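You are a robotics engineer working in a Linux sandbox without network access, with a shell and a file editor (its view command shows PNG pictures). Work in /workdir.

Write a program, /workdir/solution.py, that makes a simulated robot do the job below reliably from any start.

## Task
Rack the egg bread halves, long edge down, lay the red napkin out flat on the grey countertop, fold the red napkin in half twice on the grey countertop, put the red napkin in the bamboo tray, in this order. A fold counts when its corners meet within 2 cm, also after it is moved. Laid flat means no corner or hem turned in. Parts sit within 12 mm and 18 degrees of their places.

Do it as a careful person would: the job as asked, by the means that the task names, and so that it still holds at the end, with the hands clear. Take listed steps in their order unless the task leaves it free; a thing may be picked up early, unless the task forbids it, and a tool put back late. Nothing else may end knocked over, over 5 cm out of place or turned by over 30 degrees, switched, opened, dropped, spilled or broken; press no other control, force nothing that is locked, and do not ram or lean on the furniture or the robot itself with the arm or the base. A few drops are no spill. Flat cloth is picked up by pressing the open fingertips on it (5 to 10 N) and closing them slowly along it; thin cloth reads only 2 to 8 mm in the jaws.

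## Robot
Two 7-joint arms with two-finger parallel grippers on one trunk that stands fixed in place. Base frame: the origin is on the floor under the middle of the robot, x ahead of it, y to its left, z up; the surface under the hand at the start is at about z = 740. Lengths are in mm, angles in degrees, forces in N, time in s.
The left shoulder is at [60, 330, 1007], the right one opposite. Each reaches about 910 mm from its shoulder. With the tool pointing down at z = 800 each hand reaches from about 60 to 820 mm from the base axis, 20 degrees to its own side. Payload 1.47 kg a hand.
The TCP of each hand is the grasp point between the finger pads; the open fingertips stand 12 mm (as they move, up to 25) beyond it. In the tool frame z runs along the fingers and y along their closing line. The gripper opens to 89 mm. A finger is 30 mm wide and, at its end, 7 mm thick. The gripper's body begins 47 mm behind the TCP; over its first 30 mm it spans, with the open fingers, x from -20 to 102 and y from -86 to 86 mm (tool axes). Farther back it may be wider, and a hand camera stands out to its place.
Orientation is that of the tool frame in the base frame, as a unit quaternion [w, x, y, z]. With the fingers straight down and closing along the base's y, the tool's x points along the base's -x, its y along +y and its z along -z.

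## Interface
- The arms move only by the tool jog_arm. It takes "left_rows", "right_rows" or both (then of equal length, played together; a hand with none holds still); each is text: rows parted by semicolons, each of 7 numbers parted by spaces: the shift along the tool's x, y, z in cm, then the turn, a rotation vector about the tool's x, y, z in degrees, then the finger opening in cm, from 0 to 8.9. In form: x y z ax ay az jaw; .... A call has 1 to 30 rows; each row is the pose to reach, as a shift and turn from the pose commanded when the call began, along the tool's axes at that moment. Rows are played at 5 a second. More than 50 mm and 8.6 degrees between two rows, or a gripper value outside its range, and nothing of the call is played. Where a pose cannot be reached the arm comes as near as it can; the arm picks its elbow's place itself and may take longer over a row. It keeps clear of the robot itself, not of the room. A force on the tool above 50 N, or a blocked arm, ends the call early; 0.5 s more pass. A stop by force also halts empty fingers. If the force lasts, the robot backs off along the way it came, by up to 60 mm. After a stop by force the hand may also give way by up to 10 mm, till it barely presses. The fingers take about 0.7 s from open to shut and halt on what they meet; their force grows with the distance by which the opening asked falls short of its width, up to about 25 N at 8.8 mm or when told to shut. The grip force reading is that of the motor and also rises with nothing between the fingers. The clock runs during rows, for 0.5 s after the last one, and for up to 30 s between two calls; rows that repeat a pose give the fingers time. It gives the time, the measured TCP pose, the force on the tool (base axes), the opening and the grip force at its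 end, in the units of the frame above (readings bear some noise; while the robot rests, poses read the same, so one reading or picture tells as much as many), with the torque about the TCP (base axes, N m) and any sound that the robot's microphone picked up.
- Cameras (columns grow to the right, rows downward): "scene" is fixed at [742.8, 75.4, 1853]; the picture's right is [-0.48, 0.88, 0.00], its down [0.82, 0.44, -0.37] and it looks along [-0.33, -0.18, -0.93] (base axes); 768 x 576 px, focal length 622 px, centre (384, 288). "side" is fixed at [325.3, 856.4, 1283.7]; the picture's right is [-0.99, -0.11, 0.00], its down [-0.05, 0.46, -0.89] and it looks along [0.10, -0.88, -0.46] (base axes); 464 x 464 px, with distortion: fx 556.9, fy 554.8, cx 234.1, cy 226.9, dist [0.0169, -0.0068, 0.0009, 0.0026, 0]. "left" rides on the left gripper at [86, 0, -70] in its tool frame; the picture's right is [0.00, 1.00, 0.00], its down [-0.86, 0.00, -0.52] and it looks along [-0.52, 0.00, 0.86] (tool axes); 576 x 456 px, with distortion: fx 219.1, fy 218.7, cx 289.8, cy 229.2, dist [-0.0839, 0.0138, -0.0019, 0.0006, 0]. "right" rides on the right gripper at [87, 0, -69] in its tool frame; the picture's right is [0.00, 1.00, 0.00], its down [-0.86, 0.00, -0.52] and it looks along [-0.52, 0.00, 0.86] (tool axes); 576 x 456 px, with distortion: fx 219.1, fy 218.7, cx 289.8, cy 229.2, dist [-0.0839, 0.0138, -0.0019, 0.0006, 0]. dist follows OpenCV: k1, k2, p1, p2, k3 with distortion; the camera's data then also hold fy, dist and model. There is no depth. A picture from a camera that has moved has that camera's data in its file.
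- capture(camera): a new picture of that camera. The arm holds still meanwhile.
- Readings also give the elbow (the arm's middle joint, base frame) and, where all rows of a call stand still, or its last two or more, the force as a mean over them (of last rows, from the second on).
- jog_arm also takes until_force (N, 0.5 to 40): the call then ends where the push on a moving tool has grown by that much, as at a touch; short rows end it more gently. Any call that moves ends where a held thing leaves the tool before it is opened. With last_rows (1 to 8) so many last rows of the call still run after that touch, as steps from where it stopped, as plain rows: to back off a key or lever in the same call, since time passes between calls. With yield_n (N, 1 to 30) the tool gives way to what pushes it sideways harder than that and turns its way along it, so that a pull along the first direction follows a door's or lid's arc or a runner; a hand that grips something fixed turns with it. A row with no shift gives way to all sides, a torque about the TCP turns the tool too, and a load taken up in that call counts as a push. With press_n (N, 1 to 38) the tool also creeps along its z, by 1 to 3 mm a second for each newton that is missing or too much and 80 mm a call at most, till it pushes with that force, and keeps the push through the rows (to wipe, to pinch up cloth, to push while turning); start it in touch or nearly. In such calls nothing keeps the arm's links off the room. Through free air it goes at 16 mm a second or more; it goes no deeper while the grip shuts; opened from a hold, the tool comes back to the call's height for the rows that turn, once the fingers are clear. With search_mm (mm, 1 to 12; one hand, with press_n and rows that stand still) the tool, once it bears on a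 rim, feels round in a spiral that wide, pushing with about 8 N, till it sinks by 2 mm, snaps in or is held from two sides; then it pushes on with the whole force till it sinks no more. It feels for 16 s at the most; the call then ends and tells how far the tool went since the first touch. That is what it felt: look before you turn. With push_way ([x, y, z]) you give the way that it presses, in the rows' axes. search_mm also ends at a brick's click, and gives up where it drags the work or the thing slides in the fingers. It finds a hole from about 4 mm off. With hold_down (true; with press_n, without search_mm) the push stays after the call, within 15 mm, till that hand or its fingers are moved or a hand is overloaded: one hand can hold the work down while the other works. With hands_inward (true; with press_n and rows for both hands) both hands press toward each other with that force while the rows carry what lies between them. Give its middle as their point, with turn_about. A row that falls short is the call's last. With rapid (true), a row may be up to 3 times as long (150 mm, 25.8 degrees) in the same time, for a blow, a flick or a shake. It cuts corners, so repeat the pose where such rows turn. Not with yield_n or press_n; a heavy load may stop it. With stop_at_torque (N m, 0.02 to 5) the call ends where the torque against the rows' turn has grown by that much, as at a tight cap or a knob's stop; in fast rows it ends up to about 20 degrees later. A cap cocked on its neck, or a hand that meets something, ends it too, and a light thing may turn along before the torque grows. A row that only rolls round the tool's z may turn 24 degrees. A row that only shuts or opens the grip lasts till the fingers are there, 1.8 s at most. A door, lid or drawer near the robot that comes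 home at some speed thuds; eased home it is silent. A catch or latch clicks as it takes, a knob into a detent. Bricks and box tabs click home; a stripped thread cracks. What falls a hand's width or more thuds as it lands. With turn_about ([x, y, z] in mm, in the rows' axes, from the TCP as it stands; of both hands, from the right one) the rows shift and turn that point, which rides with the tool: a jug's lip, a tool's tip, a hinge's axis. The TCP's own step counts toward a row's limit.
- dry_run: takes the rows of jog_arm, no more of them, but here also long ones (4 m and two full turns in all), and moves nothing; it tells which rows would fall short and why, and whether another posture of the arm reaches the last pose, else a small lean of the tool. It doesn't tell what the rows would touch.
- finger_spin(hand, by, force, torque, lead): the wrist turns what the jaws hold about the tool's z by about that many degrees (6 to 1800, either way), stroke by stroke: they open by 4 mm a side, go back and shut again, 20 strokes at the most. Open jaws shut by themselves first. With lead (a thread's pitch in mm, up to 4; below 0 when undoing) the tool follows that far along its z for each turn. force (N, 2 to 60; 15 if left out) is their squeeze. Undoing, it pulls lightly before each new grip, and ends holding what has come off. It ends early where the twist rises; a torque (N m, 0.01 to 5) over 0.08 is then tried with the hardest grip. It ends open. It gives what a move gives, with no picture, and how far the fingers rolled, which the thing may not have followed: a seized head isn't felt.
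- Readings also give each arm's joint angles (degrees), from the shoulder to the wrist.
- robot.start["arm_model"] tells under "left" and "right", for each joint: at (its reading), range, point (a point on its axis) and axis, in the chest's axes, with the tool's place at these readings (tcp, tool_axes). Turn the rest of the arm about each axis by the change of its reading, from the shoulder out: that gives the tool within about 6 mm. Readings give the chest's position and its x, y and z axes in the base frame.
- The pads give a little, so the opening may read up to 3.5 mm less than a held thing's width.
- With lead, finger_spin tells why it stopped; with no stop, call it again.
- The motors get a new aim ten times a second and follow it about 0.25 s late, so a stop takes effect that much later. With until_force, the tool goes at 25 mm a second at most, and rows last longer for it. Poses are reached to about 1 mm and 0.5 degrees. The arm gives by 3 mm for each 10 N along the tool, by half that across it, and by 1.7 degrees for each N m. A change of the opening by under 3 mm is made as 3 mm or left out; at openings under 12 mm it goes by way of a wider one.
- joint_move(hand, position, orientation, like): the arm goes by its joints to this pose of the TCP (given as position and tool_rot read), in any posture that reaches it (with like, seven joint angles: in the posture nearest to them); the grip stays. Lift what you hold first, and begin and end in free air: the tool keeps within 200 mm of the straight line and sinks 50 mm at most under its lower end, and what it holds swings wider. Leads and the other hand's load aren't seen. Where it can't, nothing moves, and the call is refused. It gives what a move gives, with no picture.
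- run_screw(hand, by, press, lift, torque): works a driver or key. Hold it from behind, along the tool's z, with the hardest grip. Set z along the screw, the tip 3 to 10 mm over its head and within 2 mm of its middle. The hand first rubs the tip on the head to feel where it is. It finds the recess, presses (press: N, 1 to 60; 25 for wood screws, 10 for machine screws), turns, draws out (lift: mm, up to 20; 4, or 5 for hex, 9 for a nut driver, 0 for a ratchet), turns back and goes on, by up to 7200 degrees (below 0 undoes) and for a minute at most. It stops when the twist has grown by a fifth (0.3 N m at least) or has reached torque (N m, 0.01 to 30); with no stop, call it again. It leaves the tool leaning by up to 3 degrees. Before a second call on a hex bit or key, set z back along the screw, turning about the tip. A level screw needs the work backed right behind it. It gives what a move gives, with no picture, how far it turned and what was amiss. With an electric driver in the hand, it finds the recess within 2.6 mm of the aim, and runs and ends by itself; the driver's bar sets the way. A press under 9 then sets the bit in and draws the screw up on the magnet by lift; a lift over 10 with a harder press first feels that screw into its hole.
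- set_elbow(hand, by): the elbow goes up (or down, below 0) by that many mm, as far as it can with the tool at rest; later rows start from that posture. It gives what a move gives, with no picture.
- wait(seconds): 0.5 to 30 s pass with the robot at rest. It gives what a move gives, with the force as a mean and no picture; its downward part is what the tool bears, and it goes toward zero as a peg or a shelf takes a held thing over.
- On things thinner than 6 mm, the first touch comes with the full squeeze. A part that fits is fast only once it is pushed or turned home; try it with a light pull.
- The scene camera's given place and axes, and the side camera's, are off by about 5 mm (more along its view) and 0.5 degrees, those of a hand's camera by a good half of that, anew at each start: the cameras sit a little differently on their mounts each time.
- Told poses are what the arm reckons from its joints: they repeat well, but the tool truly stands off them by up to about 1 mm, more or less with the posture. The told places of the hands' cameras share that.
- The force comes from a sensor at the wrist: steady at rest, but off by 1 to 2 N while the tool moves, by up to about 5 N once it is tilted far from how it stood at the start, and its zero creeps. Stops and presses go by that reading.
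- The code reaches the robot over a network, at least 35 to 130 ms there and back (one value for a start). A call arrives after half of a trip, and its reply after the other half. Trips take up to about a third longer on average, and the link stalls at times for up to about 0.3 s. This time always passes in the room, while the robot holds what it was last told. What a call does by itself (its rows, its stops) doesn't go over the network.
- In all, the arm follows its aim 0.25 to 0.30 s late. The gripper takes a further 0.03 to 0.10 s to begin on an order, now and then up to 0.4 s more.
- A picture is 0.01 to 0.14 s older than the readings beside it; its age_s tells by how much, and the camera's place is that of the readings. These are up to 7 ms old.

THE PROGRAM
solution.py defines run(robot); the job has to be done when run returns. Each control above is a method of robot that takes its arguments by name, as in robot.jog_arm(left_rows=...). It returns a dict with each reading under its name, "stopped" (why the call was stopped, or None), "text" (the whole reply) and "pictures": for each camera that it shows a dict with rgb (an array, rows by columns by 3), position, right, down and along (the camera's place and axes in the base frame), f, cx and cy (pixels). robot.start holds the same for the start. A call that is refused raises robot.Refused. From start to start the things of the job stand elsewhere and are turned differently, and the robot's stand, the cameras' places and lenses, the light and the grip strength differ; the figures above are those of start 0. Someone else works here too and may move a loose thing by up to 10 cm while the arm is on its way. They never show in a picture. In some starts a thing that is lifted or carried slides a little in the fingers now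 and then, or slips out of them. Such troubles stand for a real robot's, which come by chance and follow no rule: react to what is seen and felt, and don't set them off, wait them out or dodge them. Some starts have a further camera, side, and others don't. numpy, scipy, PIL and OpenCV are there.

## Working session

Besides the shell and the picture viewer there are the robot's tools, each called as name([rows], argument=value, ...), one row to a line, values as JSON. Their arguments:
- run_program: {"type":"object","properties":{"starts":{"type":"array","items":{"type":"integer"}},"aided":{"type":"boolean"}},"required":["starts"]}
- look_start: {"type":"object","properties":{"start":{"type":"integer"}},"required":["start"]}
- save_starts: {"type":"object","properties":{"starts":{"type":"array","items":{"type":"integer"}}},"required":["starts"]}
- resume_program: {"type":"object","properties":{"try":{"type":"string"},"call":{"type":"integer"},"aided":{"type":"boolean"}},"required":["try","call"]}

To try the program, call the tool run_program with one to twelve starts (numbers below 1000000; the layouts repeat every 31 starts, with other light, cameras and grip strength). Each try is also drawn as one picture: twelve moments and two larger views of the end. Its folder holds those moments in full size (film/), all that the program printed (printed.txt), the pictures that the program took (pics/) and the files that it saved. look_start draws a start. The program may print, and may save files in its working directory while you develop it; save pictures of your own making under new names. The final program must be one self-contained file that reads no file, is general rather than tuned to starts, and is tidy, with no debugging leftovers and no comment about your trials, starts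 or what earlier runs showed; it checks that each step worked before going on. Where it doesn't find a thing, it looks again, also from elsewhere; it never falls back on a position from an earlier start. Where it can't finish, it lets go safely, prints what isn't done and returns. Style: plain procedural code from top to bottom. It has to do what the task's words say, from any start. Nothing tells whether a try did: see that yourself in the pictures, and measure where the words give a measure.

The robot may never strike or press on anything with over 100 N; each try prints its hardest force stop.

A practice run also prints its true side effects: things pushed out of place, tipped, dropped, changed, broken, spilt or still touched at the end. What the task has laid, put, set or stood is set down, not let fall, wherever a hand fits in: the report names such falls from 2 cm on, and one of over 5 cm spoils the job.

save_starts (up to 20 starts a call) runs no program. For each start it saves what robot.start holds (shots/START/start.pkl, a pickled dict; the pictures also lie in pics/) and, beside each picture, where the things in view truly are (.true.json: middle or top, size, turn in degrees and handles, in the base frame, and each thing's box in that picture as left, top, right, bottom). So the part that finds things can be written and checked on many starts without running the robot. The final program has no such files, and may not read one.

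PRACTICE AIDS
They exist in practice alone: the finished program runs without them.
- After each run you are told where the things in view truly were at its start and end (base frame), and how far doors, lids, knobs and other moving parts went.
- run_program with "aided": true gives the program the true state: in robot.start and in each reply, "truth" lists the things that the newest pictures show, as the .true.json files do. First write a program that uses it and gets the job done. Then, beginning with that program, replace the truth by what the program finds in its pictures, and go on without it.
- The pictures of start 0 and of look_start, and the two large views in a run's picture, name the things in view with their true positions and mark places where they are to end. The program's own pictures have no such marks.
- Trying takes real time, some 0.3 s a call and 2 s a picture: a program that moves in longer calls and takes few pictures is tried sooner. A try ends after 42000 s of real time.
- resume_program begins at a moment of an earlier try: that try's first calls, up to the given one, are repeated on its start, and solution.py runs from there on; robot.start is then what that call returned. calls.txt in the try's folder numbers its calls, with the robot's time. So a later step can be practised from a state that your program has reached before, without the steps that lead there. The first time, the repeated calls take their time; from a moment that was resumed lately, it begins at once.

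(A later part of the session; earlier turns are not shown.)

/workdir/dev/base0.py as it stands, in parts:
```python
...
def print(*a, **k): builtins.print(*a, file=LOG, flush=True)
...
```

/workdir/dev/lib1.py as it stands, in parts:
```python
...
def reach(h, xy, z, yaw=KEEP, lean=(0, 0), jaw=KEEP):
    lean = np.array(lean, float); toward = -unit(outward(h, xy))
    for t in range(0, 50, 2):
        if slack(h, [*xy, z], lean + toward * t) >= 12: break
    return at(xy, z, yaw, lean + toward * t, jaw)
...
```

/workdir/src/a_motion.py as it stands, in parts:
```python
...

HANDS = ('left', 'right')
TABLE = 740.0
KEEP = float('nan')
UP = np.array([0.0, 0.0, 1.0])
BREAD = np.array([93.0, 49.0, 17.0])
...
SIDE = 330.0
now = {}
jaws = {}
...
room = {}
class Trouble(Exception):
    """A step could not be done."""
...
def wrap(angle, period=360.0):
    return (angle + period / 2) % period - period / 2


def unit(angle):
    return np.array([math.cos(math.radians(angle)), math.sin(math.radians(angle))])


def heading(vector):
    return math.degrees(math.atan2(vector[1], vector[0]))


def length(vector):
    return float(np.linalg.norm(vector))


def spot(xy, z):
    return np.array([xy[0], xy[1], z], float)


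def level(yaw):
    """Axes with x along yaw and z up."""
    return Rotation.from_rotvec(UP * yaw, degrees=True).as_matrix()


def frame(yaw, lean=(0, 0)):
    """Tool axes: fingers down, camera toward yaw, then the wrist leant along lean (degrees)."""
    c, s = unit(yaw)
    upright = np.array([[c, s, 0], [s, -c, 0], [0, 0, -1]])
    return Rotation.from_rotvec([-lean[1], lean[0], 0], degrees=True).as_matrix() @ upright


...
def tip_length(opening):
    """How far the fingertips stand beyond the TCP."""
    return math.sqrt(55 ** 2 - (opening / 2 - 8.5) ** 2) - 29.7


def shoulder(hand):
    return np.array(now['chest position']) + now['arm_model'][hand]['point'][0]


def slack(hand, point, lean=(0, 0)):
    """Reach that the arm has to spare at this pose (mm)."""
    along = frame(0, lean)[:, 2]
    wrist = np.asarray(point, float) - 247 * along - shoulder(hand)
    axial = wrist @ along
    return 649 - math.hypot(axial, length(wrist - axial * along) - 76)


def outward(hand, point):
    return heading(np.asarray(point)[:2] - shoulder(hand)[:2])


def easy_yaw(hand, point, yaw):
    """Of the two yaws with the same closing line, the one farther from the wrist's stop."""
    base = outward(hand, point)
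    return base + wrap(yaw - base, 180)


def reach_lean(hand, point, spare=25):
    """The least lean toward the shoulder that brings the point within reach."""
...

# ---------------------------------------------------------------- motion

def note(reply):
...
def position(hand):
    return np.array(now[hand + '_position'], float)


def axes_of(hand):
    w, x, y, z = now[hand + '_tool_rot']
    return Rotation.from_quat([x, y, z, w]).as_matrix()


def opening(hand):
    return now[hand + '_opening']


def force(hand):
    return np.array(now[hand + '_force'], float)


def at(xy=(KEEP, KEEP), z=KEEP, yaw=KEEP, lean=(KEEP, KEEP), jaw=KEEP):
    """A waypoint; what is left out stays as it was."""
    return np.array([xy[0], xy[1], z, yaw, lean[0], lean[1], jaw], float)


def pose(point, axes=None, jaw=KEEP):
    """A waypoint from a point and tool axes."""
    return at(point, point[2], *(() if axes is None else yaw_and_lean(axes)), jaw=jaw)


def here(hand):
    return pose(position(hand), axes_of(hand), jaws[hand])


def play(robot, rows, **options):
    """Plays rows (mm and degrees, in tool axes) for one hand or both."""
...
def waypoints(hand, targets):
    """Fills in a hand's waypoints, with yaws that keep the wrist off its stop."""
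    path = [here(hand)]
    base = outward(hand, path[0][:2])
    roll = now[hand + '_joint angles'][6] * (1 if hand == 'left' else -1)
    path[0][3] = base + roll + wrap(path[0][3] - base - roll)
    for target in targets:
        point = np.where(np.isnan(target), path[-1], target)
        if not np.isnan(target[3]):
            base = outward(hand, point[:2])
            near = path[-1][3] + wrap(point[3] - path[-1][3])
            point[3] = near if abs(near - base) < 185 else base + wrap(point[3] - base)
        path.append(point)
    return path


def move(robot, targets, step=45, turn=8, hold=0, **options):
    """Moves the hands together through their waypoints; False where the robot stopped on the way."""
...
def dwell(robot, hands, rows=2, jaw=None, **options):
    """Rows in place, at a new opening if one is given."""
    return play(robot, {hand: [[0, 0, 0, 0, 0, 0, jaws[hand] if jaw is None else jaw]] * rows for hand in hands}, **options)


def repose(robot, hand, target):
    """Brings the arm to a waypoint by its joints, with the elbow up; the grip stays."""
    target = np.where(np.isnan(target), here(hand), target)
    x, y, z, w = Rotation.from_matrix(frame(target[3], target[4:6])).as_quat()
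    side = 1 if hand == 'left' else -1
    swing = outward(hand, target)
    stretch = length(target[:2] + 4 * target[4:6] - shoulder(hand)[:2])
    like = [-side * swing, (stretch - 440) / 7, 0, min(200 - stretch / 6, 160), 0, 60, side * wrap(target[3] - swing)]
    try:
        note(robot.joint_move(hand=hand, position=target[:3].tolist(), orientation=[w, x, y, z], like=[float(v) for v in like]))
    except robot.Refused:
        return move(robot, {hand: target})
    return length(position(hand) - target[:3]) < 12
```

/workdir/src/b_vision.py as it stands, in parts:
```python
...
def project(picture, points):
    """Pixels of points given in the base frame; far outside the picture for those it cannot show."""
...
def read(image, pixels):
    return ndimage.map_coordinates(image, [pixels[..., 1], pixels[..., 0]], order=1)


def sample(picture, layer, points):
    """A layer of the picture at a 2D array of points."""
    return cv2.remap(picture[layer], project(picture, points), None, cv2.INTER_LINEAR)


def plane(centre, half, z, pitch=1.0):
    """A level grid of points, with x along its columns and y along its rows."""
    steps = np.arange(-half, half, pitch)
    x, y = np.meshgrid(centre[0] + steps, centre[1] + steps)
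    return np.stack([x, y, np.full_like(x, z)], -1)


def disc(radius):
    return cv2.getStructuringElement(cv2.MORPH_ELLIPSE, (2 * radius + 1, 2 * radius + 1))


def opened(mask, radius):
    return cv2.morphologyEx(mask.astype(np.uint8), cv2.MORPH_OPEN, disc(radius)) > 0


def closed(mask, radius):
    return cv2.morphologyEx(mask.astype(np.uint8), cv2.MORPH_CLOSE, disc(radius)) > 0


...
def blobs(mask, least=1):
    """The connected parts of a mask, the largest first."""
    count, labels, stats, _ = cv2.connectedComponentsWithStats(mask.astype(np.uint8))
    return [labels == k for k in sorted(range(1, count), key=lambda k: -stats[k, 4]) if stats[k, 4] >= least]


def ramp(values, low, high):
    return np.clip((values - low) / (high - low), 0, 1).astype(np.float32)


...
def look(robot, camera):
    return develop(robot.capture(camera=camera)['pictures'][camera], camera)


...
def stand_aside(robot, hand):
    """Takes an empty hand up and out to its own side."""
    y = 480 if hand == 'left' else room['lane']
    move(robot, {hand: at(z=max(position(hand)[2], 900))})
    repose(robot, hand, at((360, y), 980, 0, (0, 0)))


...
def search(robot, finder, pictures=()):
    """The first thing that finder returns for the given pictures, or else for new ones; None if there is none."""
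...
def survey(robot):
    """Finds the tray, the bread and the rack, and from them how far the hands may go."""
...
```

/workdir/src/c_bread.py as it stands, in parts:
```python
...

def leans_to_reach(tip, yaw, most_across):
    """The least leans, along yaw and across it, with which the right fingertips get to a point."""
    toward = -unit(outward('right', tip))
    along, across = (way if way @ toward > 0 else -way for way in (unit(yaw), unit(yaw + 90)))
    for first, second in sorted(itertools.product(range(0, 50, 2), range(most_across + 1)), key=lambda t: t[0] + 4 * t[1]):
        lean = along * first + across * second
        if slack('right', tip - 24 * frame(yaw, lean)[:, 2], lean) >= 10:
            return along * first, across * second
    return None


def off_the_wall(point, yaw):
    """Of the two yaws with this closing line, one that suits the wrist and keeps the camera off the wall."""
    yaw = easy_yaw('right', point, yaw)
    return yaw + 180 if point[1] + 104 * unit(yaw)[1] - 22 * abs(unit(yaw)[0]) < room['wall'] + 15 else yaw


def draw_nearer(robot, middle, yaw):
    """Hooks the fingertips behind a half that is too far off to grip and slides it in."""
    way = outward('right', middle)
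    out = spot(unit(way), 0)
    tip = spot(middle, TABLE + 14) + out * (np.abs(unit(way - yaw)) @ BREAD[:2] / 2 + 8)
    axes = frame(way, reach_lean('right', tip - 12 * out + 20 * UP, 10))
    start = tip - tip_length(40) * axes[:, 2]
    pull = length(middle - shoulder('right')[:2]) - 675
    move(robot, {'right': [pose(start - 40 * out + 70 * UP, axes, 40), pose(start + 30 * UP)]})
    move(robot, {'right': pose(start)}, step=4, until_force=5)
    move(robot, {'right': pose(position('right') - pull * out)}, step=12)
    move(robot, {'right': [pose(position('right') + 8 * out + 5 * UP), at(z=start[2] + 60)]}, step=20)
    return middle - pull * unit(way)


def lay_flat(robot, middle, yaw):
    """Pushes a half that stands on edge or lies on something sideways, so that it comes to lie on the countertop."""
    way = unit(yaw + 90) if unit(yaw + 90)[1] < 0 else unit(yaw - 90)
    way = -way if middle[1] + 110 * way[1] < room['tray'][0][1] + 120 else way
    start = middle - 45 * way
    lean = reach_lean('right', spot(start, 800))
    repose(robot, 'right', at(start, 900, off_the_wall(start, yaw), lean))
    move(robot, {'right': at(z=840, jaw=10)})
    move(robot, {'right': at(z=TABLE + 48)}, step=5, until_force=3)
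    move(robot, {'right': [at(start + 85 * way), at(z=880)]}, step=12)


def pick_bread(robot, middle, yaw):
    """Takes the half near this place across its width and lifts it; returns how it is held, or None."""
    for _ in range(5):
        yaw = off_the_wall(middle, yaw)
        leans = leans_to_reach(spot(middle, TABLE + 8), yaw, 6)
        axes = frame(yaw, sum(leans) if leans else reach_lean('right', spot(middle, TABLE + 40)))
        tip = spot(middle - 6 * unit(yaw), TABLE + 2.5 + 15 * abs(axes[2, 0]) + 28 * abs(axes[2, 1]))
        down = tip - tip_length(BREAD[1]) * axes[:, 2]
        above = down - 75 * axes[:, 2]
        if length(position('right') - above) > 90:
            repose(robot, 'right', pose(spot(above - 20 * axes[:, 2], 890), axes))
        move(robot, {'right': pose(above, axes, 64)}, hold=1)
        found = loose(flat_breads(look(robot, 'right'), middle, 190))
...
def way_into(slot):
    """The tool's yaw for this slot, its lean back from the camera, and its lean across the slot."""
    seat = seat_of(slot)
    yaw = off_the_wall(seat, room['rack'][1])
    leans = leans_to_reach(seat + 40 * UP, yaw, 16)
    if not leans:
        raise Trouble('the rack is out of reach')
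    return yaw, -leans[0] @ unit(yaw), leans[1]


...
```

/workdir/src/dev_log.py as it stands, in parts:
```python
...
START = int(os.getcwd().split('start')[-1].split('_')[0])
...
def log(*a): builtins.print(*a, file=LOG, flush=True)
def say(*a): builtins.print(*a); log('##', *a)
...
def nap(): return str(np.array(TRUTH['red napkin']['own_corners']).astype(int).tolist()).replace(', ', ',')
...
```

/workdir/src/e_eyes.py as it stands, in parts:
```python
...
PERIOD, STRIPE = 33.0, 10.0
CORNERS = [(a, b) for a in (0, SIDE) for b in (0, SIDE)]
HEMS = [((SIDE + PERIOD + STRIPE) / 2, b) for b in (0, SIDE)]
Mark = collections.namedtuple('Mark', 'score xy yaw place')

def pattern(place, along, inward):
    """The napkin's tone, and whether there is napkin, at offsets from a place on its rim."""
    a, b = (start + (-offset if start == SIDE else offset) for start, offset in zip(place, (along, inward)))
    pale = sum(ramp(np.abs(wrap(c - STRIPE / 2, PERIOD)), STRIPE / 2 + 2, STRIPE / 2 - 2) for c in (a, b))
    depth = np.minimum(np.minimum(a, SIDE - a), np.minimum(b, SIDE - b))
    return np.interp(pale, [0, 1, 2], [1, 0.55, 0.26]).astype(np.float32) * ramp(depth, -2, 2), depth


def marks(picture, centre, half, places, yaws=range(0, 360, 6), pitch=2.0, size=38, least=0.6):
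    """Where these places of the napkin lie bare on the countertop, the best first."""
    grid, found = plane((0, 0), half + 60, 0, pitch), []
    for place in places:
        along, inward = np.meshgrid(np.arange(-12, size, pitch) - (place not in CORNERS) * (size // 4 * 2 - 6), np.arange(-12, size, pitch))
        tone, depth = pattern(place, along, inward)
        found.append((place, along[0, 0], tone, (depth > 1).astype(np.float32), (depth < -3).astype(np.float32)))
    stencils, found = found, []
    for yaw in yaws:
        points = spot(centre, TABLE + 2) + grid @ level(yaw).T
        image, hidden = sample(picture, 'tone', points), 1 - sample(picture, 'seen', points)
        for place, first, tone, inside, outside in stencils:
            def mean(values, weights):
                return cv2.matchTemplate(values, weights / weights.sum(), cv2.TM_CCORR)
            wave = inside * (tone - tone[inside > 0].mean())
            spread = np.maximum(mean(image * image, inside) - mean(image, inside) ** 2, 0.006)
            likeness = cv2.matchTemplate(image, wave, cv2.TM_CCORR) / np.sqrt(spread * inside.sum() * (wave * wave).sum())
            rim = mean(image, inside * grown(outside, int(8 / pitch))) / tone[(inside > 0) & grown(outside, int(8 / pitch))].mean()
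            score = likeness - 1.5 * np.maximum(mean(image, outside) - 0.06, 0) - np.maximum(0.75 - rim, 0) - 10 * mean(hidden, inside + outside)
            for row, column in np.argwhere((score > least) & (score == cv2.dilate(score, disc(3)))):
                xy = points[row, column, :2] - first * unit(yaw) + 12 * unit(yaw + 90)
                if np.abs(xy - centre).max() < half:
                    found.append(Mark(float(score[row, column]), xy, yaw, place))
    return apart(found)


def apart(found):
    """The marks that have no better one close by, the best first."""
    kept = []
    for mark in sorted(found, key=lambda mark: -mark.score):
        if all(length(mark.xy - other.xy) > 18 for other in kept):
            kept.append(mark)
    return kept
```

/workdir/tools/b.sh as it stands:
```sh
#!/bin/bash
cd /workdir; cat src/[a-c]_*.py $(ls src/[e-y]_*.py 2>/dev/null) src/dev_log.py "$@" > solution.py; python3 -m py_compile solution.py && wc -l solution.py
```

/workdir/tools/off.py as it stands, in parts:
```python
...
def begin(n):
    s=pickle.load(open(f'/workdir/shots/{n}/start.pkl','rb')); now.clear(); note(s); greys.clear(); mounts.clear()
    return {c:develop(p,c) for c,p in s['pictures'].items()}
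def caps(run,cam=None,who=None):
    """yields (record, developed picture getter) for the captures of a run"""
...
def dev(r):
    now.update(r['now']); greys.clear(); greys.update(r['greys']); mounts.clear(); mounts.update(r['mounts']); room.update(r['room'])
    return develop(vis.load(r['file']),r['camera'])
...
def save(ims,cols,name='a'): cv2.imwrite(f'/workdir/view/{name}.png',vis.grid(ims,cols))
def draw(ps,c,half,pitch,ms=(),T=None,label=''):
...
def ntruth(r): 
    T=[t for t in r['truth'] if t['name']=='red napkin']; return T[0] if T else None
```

View /workdir/view/a.png

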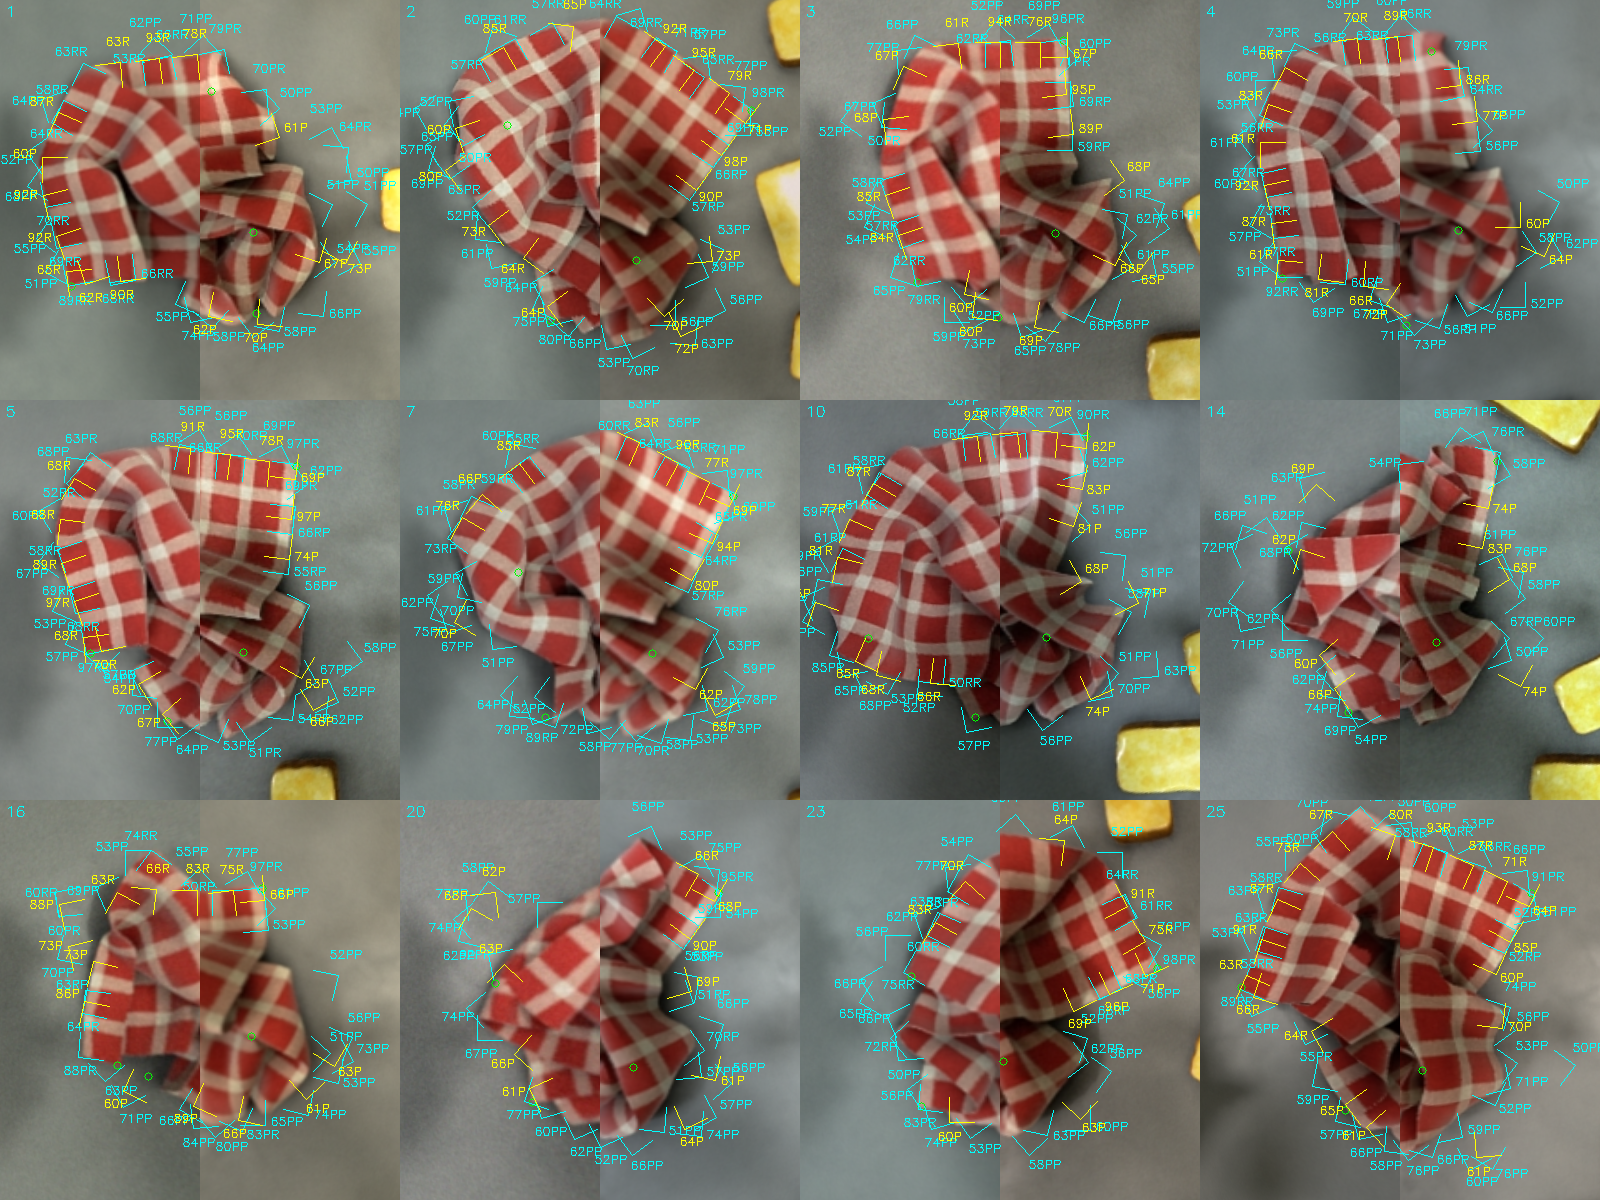

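```bash
cd /workdir; python3 - <<'E'
s=open('src/e_eyes.py').read()
a=s.index('def marks'); b=s.index('def apart')
s=s[:a]+'''def marks(picture, centre, half, places, yaws=range(0, 360, 6), pitch=2.0, size=42, least=0.6):
    """Where these corners, or places on a hem, lie bare on the countertop; the best first."""
    first = -10 if places[0] in CORNERS else -size / 2 - 2
    along, inward = np.meshgrid(first + np.arange(0, size + 8 + 2 * (first == -10), pitch), np.arange(-10, size, pitch))
    grid, found = plane((0, 0), half + 50, 0, pitch), []
    tones = {place: pattern(place, along, inward) for place in places}
    for yaw in yaws:
        points = spot(centre, TABLE + 2) + grid @ level(yaw).T
        image = sample(picture, 'tone', points)
        power, hidden = (cv2.boxFilter(layer, -1, along.shape[::-1], anchor=(0, 0), normalize=False)[:1 - along.shape[0], :1 - along.shape[1]]
                         for layer in (image * image, 1 - sample(picture, 'seen', points)))
        for place, tone in tones.items():
            energy = (tone * tone).sum()
            shared = cv2.matchTemplate(image, tone, cv2.TM_CCORR)
            gain = np.clip(shared / energy, 0.8, 1.1)
            misfit = np.sqrt(np.maximum(power - 2 * gain * shared + gain * gain * energy, 0) / energy) / gain
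            score = 1 - misfit - 5 * hidden / tone.size
            for row, column in np.argwhere((score > least) & (score == cv2.dilate(score, disc(3)))):
                xy = points[row, column, :2] - first * unit(yaw) + 10 * unit(yaw + 90)
                if np.abs(xy - centre).max() < half:
                    found.append(Mark(float(score[row, column]), xy, yaw, place))
    return apart(found)


'''+s[b:]
s=s.replace('''    """The napkin's tone, and whether there is napkin, at offsets from a place on its rim."""''','''    """The tone of napkin and countertop at offsets from a place on the napkin's rim."""''').replace("ramp(depth, -2, 2), depth","ramp(depth, -2, 2)")
open('src/e_eyes.py','w').write(s)
E
cat > /tmp/t.py <<'E'
exec(open('/workdir/tools/off.py').read())
import time
ims=[]
for n in [1,2,3,4,5,7,10,14,16,20,23,25]:
    R=caps(f'027_start{n}'); T=ntruth(R[0]); c=np.array(T['centre'][:2])
    ps=[dev(r) for r in R]; t=time.time()
    cs=apart(sum((marks(p,c,170,CORNERS,least=0.7) for p in ps),[])); hs=apart(sum((marks(p,c,170,HEMS,least=0.76) for p in ps),[]))
    ims.append(draw(ps,c,160,0.8,cs+hs,T['own_corners'],str(n)))
    print(n,[(round(m.score*100),round(min(length(m.xy-q[:2]) for q in np.array(T['own_corners'])))) for m in cs])
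print(time.time()-t)
save(ims,4)
E
python3 /tmp/t.py
```

```text
1 [(84, 3)]
2 [(86, 3)]
3 [(87, 3), (70, 5)]
4 [(76, 4)]
5 [(86, 3), (84, 3)]
7 [(87, 3), (78, 19), (73, 57), (72, 4)]
10 [(83, 1)]
14 [(75, 7), (71, 62), (70, 59)]
16 [(84, 3), (74, 32), (72, 94)]
20 [(84, 5), (71, 60)]
23 [(89, 2), (75, 4)]
25 [(85, 3), (80, 4)]
2.3544394969940186
```

View /workdir/view/a.png

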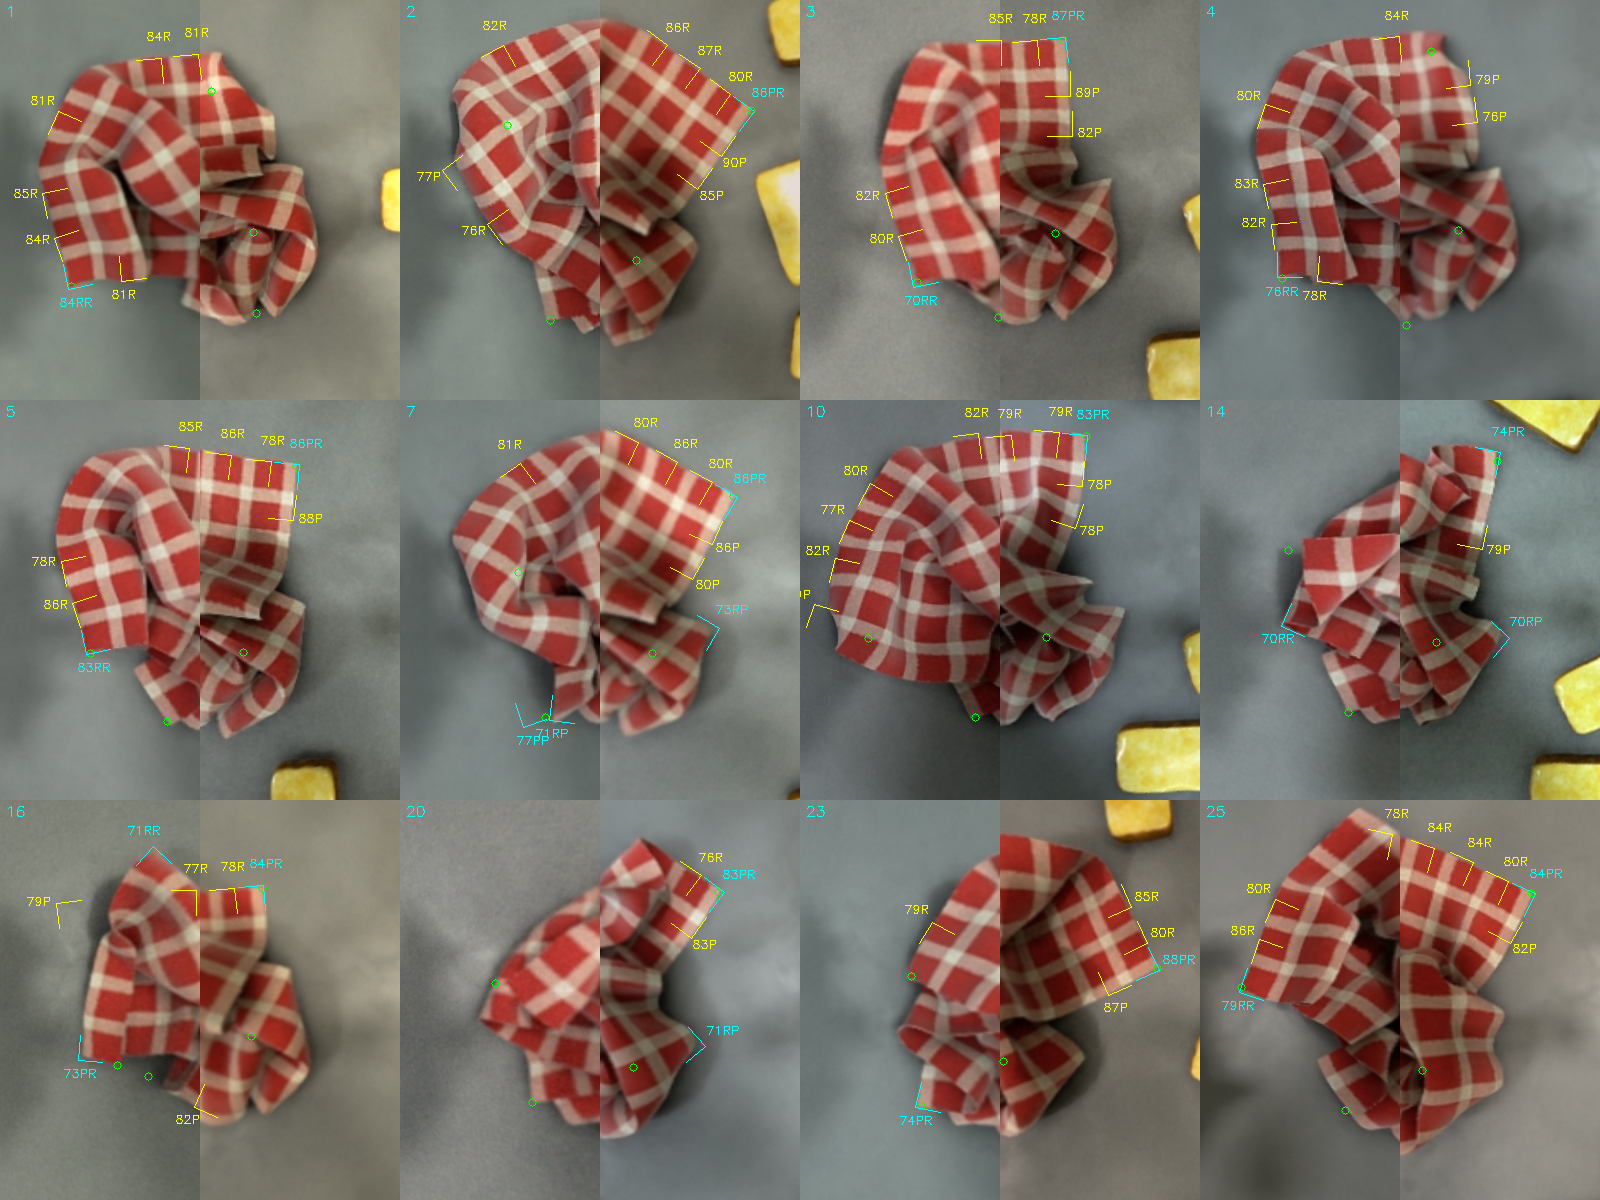

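```bash
cd /workdir; cat > /tmp/t.py <<'E'
exec(open('/workdir/tools/off.py').read())
from scipy.optimize import minimize
D=[]
for n in [2,3,5,7,16,20,23,25]:
    r=caps(f'027_start{n}','right')[0]; T=ntruth(r); q=np.array(T['own_corners'][3][:2]); p=dev(r)
    m=marks(p,q,20,CORNERS)[0]; D.append((p,m,q))
al,iw=np.meshgrid(np.arange(-10,42,1.),np.arange(-10,42,1.))
def pat(place,v):
    st,bl,l0,l1,l2=v
    a,b=(s+(-o if s==SIDE else o) for s,o in zip(place,(al,iw)))
    pale=sum(ramp(np.abs(wrap(c-st/2,PERIOD)),st/2+bl,st/2-bl) for c in (a,b))
    depth=np.minimum(np.minimum(a,SIDE-a),np.minimum(b,SIDE-b))
    return np.log1p(10*np.interp(pale,[0,1,2],[l0,l1,l2])*ramp(depth,-bl,bl))/math.log(11)
def res(v):
    out=[]
    for k,(p,m,q) in enumerate(D):
        x,y,t=v[5+3*k:8+3*k]
        P=spot(m.xy+(x,y),742)+np.stack([al,iw,0*al],-1)@level(m.yaw+t).T
        out.append((read(p['tone'],project(p,P).astype(float))-pat(m.place,v[:5])).ravel())
    return np.concatenate(out)
v=least_squares(res,[10,2.5,.9,.28,.08]+[0.01]*24,diff_step=None,x_scale=1,jac='3-point',max_nfev=30) if 0 else None
def jac(v): 
    h=np.r_[.2,.2,.02,.02,.02,[.3]*24]; return np.stack([(res(v+np.eye(29)[i]*h)-res(v-np.eye(29)[i]*h))/2/h[i] for i in range(29)],1)
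v=least_squares(res,[10,2.5,.9,.28,.08]+[0.0]*24,jac=jac,max_nfev=12).x
print(v[:5].round(2), np.sqrt((res(v)**2).mean()))
for k,(p,m,q) in enumerate(D): print((m.xy+v[5+3*k:7+3*k]-q).round(1),end=' ')
E
python3 /tmp/t.py
```

```text
[9.83 2.57 0.88 0.26 0.11] 0.05985911061659959
[-0.1 -2.1] [ 0.4 -2.1] [ 1.7 -1.4] [ 1.2 -1.7] [ 1.4 -1.1] [ 0.7 -3.2] [ 0.8 -1.7] [-0.1 -2.5] 
```

```bash
cd /workdir; python3 - <<'E'
s=open('src/e_eyes.py').read()
a=s.index('def pattern'); b=s.index('def marks')
s=s[:a]+'''def pattern(place, along, inward):
    """The tone of napkin and countertop at offsets from a place on the napkin's rim."""
    a, b = (start + (-offset if start == SIDE else offset) for start, offset in zip(place, (along, inward)))
    pale = sum(ramp(np.abs(wrap(c - STRIPE / 2, PERIOD)), STRIPE / 2 + 2.6, STRIPE / 2 - 2.6) for c in (a, b))
    depth = np.minimum(np.minimum(a, SIDE - a), np.minimum(b, SIDE - b))
    return (np.log1p(np.interp(pale, [0, 1, 2], [8.8, 2.6, 1.1]) * ramp(depth, -2.6, 2.6)) / math.log(11)).astype(np.float32)


'''+s[b:]
s+='''

def napkin_in(picture):
    points = plane((560, room['lane'] + 350), 560, TABLE + 10, 4)
    parts = blobs(closed(sample(picture, 'red', points) * sample(picture, 'seen', points) > 0.5, 4), 150)
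    return [(points[parts[0]].min(0) + points[parts[0]].max(0))[:2] / 2] if parts else None


def cloth_in(pictures, centre):
    """A grid round the centre and the part of it that the napkin covers, each half as its own hand sees it."""
    points = plane(centre, 280, TABLE + 2, 2)
    left, right = (sample(pictures[hand], 'tone', points) * sample(pictures[hand], 'seen', points) for hand in HANDS)
    tone = np.where(points[..., 1] > centre[1], left, right)
    parts = blobs(opened(closed(tone > 0.4, 4), 2), 600)
    return points, ndimage.binary_fill_holes(parts[0]) if parts else None


def view_napkin(robot):
    """Looks at the napkin from both sides; returns the two pictures and the points that it covers."""
    for _ in range(5):
        centre = room['napkin']
        for hand in sorted(HANDS, key=lambda hand: (position(hand)[1] - centre[1]) * SIDES[hand]):
            point = spot(centre + (0, 85 * SIDES[hand]), 935)
            move(robot, {hand: at(z=max(position(hand)[2], 850), jaw=88)})
            repose(robot, hand, at(point, point[2], 90 * SIDES[hand], reach_lean(hand, point)))
        pictures = {hand: look(robot, hand) for hand in HANDS}
        points, cloth = cloth_in(pictures, centre)
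        if cloth is None:
            found = search(robot, napkin_in)
            if not found:
                break
            room['napkin'] = found[0]
            continue
        room['napkin'] = (points[cloth].min(0) + points[cloth].max(0))[:2] / 2
        if length(room['napkin'] - centre) < 45:
            return pictures, points[cloth][:, :2]
    raise Trouble('the napkin was not found')


def marks_on(pictures, cloth, places, least):
    """The marks round the napkin, each from the hand on its side."""
    centre, half = room['napkin'], np.ptp(cloth, axis=0).max() / 2 + 15
    return apart(mark for hand in HANDS for mark in marks(pictures[hand], centre, half, places, least=least)
                 if (mark.xy[1] - centre[1]) * SIDES[hand] > -35 and np.abs(cloth - mark.xy).max(1).min() < 12)
'''
open('src/e_eyes.py','w').write(s)
s=open('src/a_motion.py').read()
s=s.replace("HANDS = ('left', 'right')\n","HANDS = ('left', 'right')\nSIDES = {'left': 1, 'right': -1}\n")
s=s.replace("[6] * (1 if hand == 'left' else -1)","[6] * SIDES[hand]").replace("    side = 1 if hand == 'left' else -1\n","    side = SIDES[hand]\n")
s=s.replace('''# ---------------------------------------------------------------- motion
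''','''def leans_to_reach(hand, tip, yaw, most_across):
    """The least leans, along yaw and across it, with which the fingertips get to a point; None if they cannot."""
    toward = -unit(outward(hand, tip))
    along, across = (way if way @ toward > 0 else -way for way in (unit(yaw), unit(yaw + 90)))
    for first, second in sorted(itertools.product(range(0, 50, 2), range(most_across + 1)), key=lambda t: t[0] + 4 * t[1]):
        lean = along * first + across * second
        if slack(hand, tip - 24 * frame(yaw, lean)[:, 2], lean) >= 10:
            return along * first, across * second
    return None


# ---------------------------------------------------------------- motion
''')
s=s.replace('''def here(hand):''','''def reaching(hand, xy, z, yaw=KEEP, lean=(0, 0), jaw=KEEP):
    """A waypoint, leant further toward the shoulder if it would be out of reach."""
    toward = -unit(outward(hand, xy))
    more = next((tilt for tilt in range(0, 56, 2) if slack(hand, spot(xy, z), lean + toward * tilt) >= 14), 56)
    return at(xy, z, yaw, lean + toward * more, jaw)


def here(hand):''')
open('src/a_motion.py','w').write(s)
s=open('src/c_bread.py').read()
a=s.index('def leans_to_reach'); b=s.index('def off_the_wall')
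s=s[:a]+s[b:]
s=s.replace("leans_to_reach(spot","leans_to_reach('right', spot").replace("leans_to_reach(seat","leans_to_reach('right', seat")
a=s.index('def draw_nearer'); b=s.index('def lay_flat')
s=s[:a]+'''def draw_nearer(robot, middle):
    """Rests the fingertips on a half that is too far off to grip and slides it in."""
    way = outward('right', middle)
    out = spot(unit(way), 0)
    tip = spot(middle, TABLE + BREAD[2])
    axes = frame(way, reach_lean('right', tip, 10))
    start = tip + 15 * axes[:, 0] - tip_length(24) * axes[:, 2]
    pull = length(middle - shoulder('right')[:2]) - 690
    move(robot, {'right': [pose(start - 30 * out + 60 * UP, axes, 24), pose(start + 15 * UP)]})
    move(robot, {'right': pose(start - 8 * UP)}, step=2, until_force=1.5)
    down = (axes_of('right').T @ -UP).tolist()
    move(robot, {'right': pose(position('right') - pull * out)}, step=10, press_n=3, push_way=down)
    move(robot, {'right': at(z=start[2] + 60)}, step=20)
    return middle - pull * unit(way)


'''+s[b:]
s=s.replace("draw_nearer(robot, middle, yaw)","draw_nearer(robot, middle)")
open('src/c_bread.py','w').write(s)
E
cat > src/f_cloth.py <<'E'


# ---------------------------------------------------------------- handling cloth

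Grip = collections.namedtuple('Grip', 'xy yaw width')


def squeeze(robot, hands):
    """Shuts again the jaws that have halted with too little force."""
    weak = [hand for hand in hands if now[hand + '_grasp_force'] < 12]
    if weak:
        play(robot, {hand: [[0, 0, 0, 0, 0, 0, jaw] for jaw in (3.3, 0, 0)] for hand in weak})


def lean_for(hand, grip):
    """The lean with which a hand gets both fingertips down for this grip; None if it cannot."""
    leans = leans_to_reach(hand, spot(grip.xy, TABLE), grip.yaw, 2)
    fits = leans and length(leans[0]) <= 20 and length(grip.xy - shoulder(hand)[:2]) > 240
    return sum(leans) if fits and abs(wrap(grip.yaw - outward(hand, grip.xy))) < 170 else None


def over(hand, grip, height):
    """The waypoint with the open fingertips this far above the countertop."""
    lean = lean_for(hand, grip)
    axes = frame(grip.yaw, (0, 0) if lean is None else lean)
    tip = spot(grip.xy, TABLE + height + 13 * abs(axes[2, 0]))
    return pose(tip - tip_length(grip.width) * axes[:, 2], axes, grip.width)


def gather(robot, grips):
    """Presses the open fingertips on the cloth and closes them slowly along it."""
    move(robot, {hand: over(hand, grip, 30) for hand, grip in grips.items()})
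    move(robot, {hand: over(hand, grip, 4) for hand, grip in grips.items()}, step=15)
    dwell(robot, grips, 3, press_n=7)
    count = int(max(grip.width for grip in grips.values()) / 5)
    play(robot, {hand: [[0, 0, tip_length(grip.width) - tip_length(jaw), 0, 0, k % 2, jaw]
                        for k, jaw in enumerate(np.linspace(grip.width, 0, count + 1)[1:])]
                 for hand, grip in grips.items()}, press_n=7)
    play(robot, {hand: [[0, 0, -rise, 0, 0, 0, 0] for rise in (1.5, 3, 4, 4, 4)] for hand in grips})
    squeeze(robot, grips)


def has_cloth(hand):
    return jaws[hand] == 0 and opening(hand) > 0.7


def pinch(robot, grips):
    """Pinches up the cloth, once more with a hand that missed; True if all hands have it."""
    for _ in range(2):
        missing = {hand: grip for hand, grip in grips.items() if not has_cloth(hand)}
        if missing:
            gather(robot, missing)
    return all(has_cloth(hand) for hand in grips)


def let_go(robot):
    """Lowers what cloth the hands hold, opens them and takes them up."""
    holding = [hand for hand in HANDS if has_cloth(hand)]
    if holding:
        move(robot, {hand: reaching(hand, position(hand)[:2], 800) for hand in holding}, step=25)
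        move(robot, {hand: at(z=775) for hand in holding}, step=5, until_force=4)
    dwell(robot, HANDS, 2, 40)
    move(robot, {hand: at(z=max(position(hand)[2], 860)) for hand in HANDS})


def tauten(robot, most):
    """Draws the hands apart till the cloth between them is straight; returns their distance."""
    span = (position('left') - position('right'))[:2]
    way = span / length(span)
    if length(span) < most:
        move(robot, {'left': at(position('right')[:2] + way * most)}, step=3.5, until_force=2.5)
    dwell(robot, HANDS, 2)
    pull = (force('right') - force('left'))[:2] @ way / 2
    return length((position('left') - position('right'))[:2]) - max(pull - 1, 0)


# ---------------------------------------------------------------- laying the napkin flat

Hold = collections.namedtuple('Hold', 'score xy tangent colour end')


def holds_from(corners, hems):
    """Places to take a hem by. Its tangent has the cloth on its left; end is -1 at its start, 1 at its end, else 0."""
    return ([Hold(mark.score, mark.xy, mark.yaw, mark.place[1], -1) for mark in corners]
            + [Hold(mark.score, mark.xy, mark.yaw - 90, mark.place[0], 1) for mark in corners]
            + [Hold(mark.score, mark.xy, mark.yaw, mark.place[1], 0) for mark in hems])


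def grip_at(hold, turn=0):
    return Grip(hold.xy - hold.end * room['inset'] * unit(hold.tangent) + 13 * unit(hold.tangent + 90), hold.tangent - 90 + turn, 40)


def best_pair(holds):
    """Grips for both hands on one hem, as far apart as can be, and the way (1 or -1 along x) to lay it down."""
    choices = []
    for first, last in itertools.permutations(holds, 2):
        chord = last.xy - first.xy
        bends = wrap(heading(chord) - first.tangent), wrap(last.tangent - heading(chord))
        if first.colour != last.colour or first.end > 0 or last.end < 0 or length(chord) > SIDE + 15 or min(bends) < -35 or max(bends) > 80:
            continue
        for way, (right, left) in ((1, (first, last)), (-1, (last, first))):
            grips = {'left': grip_at(left, 90 - 90 * way), 'right': grip_at(right, 90 - 90 * way)}
            span = grips['left'].xy - grips['right'].xy
            twist = abs(wrap(heading(span) - 90))
            if length(span) > 140 and twist < 110 and all(lean_for(hand, grips[hand]) is not None for hand in HANDS):
                worth = length(chord) + 80 * (last.end - first.end) + 900 * (min(first.score, 0.88) + min(last.score, 0.88)) - twist / 2 + 10 * way
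                choices.append((worth, grips, way, last.end - first.end))
    return max(choices, key=lambda choice: choice[0])[1:] if choices else None


def smooth_off(robot, outwards):
    """Opens the hands while they press lightly, which draws out the pleats that they made."""
    k = room['variant']
    dwell(robot, outwards, 2, press_n=[3, 5][k % 2])
    rows = {}
    for hand, way in outwards.items():
        side = np.sign(axes_of(hand)[:2, 1] @ way)
        rows[hand] = [[0, side * jaw / 2, tip_length(0) - tip_length(jaw), 0, 0, 0, jaw] for jaw in np.linspace(0, 44, 10)[1:]]
    play(robot, rows, press_n=[3, 5][k % 2])
    move(robot, {hand: [at(z=position(hand)[2] + 15), at(z=850)] for hand in outwards}, step=25)


def lay_out(robot, grips, way, corners):
    """Lifts the napkin by one hem, draws that straight and lays the napkin down behind it."""
    if not pinch(robot, grips):
        return let_go(robot)
    say('  grips', opening('left'), opening('right'))
    top = 1100 if corners == 2 else 1140
    end = room['work'] + (150 * way, 0)
    middle, span = (position('left') + position('right'))[:2] / 2, (position('left') - position('right'))[:2]
    high = end - (280 * way, 0)

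    def both(centre, z, gap, heads=90, yaws=None):
        return {hand: reaching(hand, centre + SIDES[hand] * gap / 2 * unit(heads), z, yaws[hand] if yaws else 0) for hand in HANDS}

    def follow(steps, **options):
        return move(robot, {hand: [step[hand] for step in steps] for hand in HANDS}, **options)

    rise = [both(middle + (high - middle) * t * t, 770 + (top - 770) * t, length(span), 90 + wrap(heading(span) - 90) * (1 - t),
                 {hand: wrap(grips[hand].yaw) * (1 - t) for hand in HANDS}) for t in (0.25, 0.5, 0.75, 1)]
    if not follow(rise, step=35):
        return let_go(robot)
    gap = tauten(robot, SIDE - 20)
    say('  gap', round(length(span)), round(gap))
    path = [both(end - (back * way, 0), z, gap) for back, z in ((440, top), (380, top - 40), (300, 1035), (25, 778), (0, 768))]
    if not (follow(path[:1], step=30, hold=1) and follow(path[1:], step=30)):
        return let_go(robot)
    smooth_off(robot, {hand: unit(90 * SIDES[hand]) for hand in HANDS})
    room['napkin'] = room['work']


def shake_out(robot, holds, cloth):
    """Lifts the napkin with one hand, by a corner if one shows, and trails it across the working place."""
    rim = cv2.convexHull(cloth.astype(np.float32))[:, 0]
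    holds = holds + [Hold(0, xy, heading(xy - room['napkin']) + 90, None, 0) for xy in rim[::3]]
    choices = [(hold.score + abs(hold.end) / 10 + length(hold.xy - room['napkin']) / 5000 - length(hold.xy - shoulder(hand)[:2]) / 20000,
                hand, grip_at(hold)._replace(yaw=easy_yaw(hand, hold.xy, hold.tangent - 90))) for hold in holds for hand in HANDS]
    choices = [choice for choice in choices if lean_for(*choice[1:]) is not None]
    if not choices:
        raise Trouble('the napkin is out of reach')
    _, hand, grip = max(choices, key=lambda choice: choice[0])
    say('  one hand', hand, grip.xy.round())
    stand_aside(robot, 'left' if hand == 'right' else 'right')
    move(robot, {hand: over(hand, grip, 90)})
    if not pinch(robot, {hand: grip}):
        return let_go(robot)
    way = np.array([0, -SIDES[hand]])
    path = [reaching(hand, room['work'] - (40, 0) + way * along, z) for along, z in ((-190, 1170), (-130, 1090), (190, 785), (210, 772))]
    move(robot, {hand: reaching(hand, grip.xy, 950)})
    if move(robot, {hand: path[:1]}, step=35, hold=1):
        move(robot, {hand: path[1:]}, step=30)
    let_go(robot)
    room['napkin'] = room['work'] - (40, 0)


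def square_of(corners, cloth):
    """The four corners in their order round the napkin if it lies flat, else None."""
    corners = sorted(corners[:4], key=lambda mark: heading(mark.xy - room['napkin']))
    if len(corners) < 4 or min(mark.score for mark in corners) < 0.8:
        return None
    points = np.array([mark.xy for mark in corners])
    sides = np.linalg.norm(points - np.roll(points, 1, 0), axis=1)
    return corners if sides.min() > SIDE - 14 and sides.max() < SIDE + 12 and 4 * len(cloth) > 0.93 * SIDE ** 2 else None


def flatten(robot):
    """Lays the napkin out flat; returns its corners."""
    for _ in range(room['passes']):
        pictures, cloth = view_napkin(robot)
        corners = marks_on(pictures, cloth, CORNERS, 0.74)
        say('view', TRUTH['red napkin']['lies_open'], round(4 * len(cloth) / SIDE ** 2, 2), [round(100 * m.score) for m in corners], nap())
        square = square_of(corners, cloth)
        if square:
            return square
        if _ == room['passes'] - 1: return
        holds = holds_from(corners, marks_on(pictures, cloth, HEMS, 0.8))
        pair = best_pair(holds)
        if pair:
            say('  pair', *pair[1:], [g.xy.round().tolist() for g in pair[0].values()])
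            move(robot, {hand: over(hand, grip, 110) for hand, grip in pair[0].items()})
            lay_out(robot, *pair)
        else:
            shake_out(robot, holds, cloth)
    raise Trouble('the napkin does not lie flat')
E
cat > /tmp/t.py <<'E'
exec(open('/workdir/tools/off.py').read())
import time
room['inset']=32
for n in [1,2,3,4,5,7,10,14,16,20,23,25]:
    R=caps(f'027_start{n}'); T=ntruth(R[0]); c=np.array(T['centre'][:2])
    ps={r['camera']:dev(r) for r in R}; t=time.time()
    pts,cl=cloth_in(ps,c); cloth=pts[cl][:,:2]; room['napkin']=(cloth.min(0)+cloth.max(0))/2
    cs=marks_on(ps,cloth,CORNERS,0.72); hs=marks_on(ps,cloth,HEMS,0.8); b=best_pair(holds_from(cs,hs))
    print(n,[(round(m.score*100),round(min(length(m.xy-q[:2]) for q in np.array(T['own_corners'])))) for m in cs],[round(m.score*100) for m in hs], b and ([(g.xy.round().tolist(),g.yaw) for g in b[0].values()],b[1:]),round(time.time()-t,1))
    s=begin(n); room['lane']=position('right')[1]; print('   ',c,[napkin_in(s[k]) for k in ('scene','left','right')]) if n in (1,25) else 0
E
python3 /tmp/t.py
```

```text
1 [(84, 2)] [87, 87, 87, 84, 83, 83] ([([526.0, 127.0], 102), ([664.0, 59.0], 6)], (1, 1)) 1.7
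    [562.  29.] [[array([586. ,  39.5])], [array([576. ,  33.5])], [array([572. ,  41.5])]]
2 [(90, 3)] [92, 91, 90, 88, 84, 83] ([([682.0, 24.0], 30), ([651.0, -137.0], -36)], (1, 1)) 1.9
3 [(89, 1)] [91, 88, 84, 84, 83, 81] ([([541.0, 66.0], 108), ([647.0, -34.0], 6)], (1, 1)) 1.6
4 [(79, 4)] [87, 84, 83, 83] ([([493.0, 127.0], 90), ([642.0, 41.0], 6)], (1, 1)) 1.6
5 [(89, 3), (86, 4)] [92, 88, 87, 87, 82, 81] ([([468.0, 15.0], 102), ([578.0, -116.0], -6)], (1, 2)) 1.7
7 [(89, 2), (74, 55)] [87, 87, 84, 83, 83, 82] None 1.8
10 [(87, 1)] [88, 83, 82, 82, 82, 82, 82] ([([615.0, -134.0], 78), ([707.0, -288.0], -6)], (1, 1)) 1.7
14 [(78, 7), (74, 61)] [82] ([([625.0, -100.0], 66), ([733.0, -214.0], -12)], (1, 2)) 1.7
16 [(89, 2), (75, 30), (75, 93)] [84, 81, 80] None 1.6
20 [(87, 4), (73, 60)] [86, 80] None 1.8
23 [(89, 1), (77, 3)] [89, 87, 82, 81] ([([589.0, 115.0], 60), ([583.0, -30.0], -66)], (1, 1)) 1.8
25 [(87, 4), (83, 4), (74, 155)] [89, 87, 87, 84, 83, 82, 81] None 2.1
    [ 470. -406.] [[array([ 486., -396.])], [array([ 484., -392.])], [array([ 444., -390.])]]
```

```bash
cd /workdir; cat > dev/d2.py <<'E'
ORDER = [1, 2, 3, 5, 7, 10, 14, 16, 20, 25, 8, 11]
def main(robot):
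    survey(robot)
    k = ORDER.index(START % 31) if START % 31 in ORDER else 0
    room.update(variant=k, inset=(22, 32, 42)[k % 3], passes=4)
    room['work'] = np.array([np.clip(room['front'] + 190, 520, 565), 70])
    room['napkin'] = search(robot, napkin_in)[0]
    say('variant', room['inset'], k % 2, bool(flatten(robot)))
E
tools/b.sh dev/d2.py
```

```text
1231 solution.py
```

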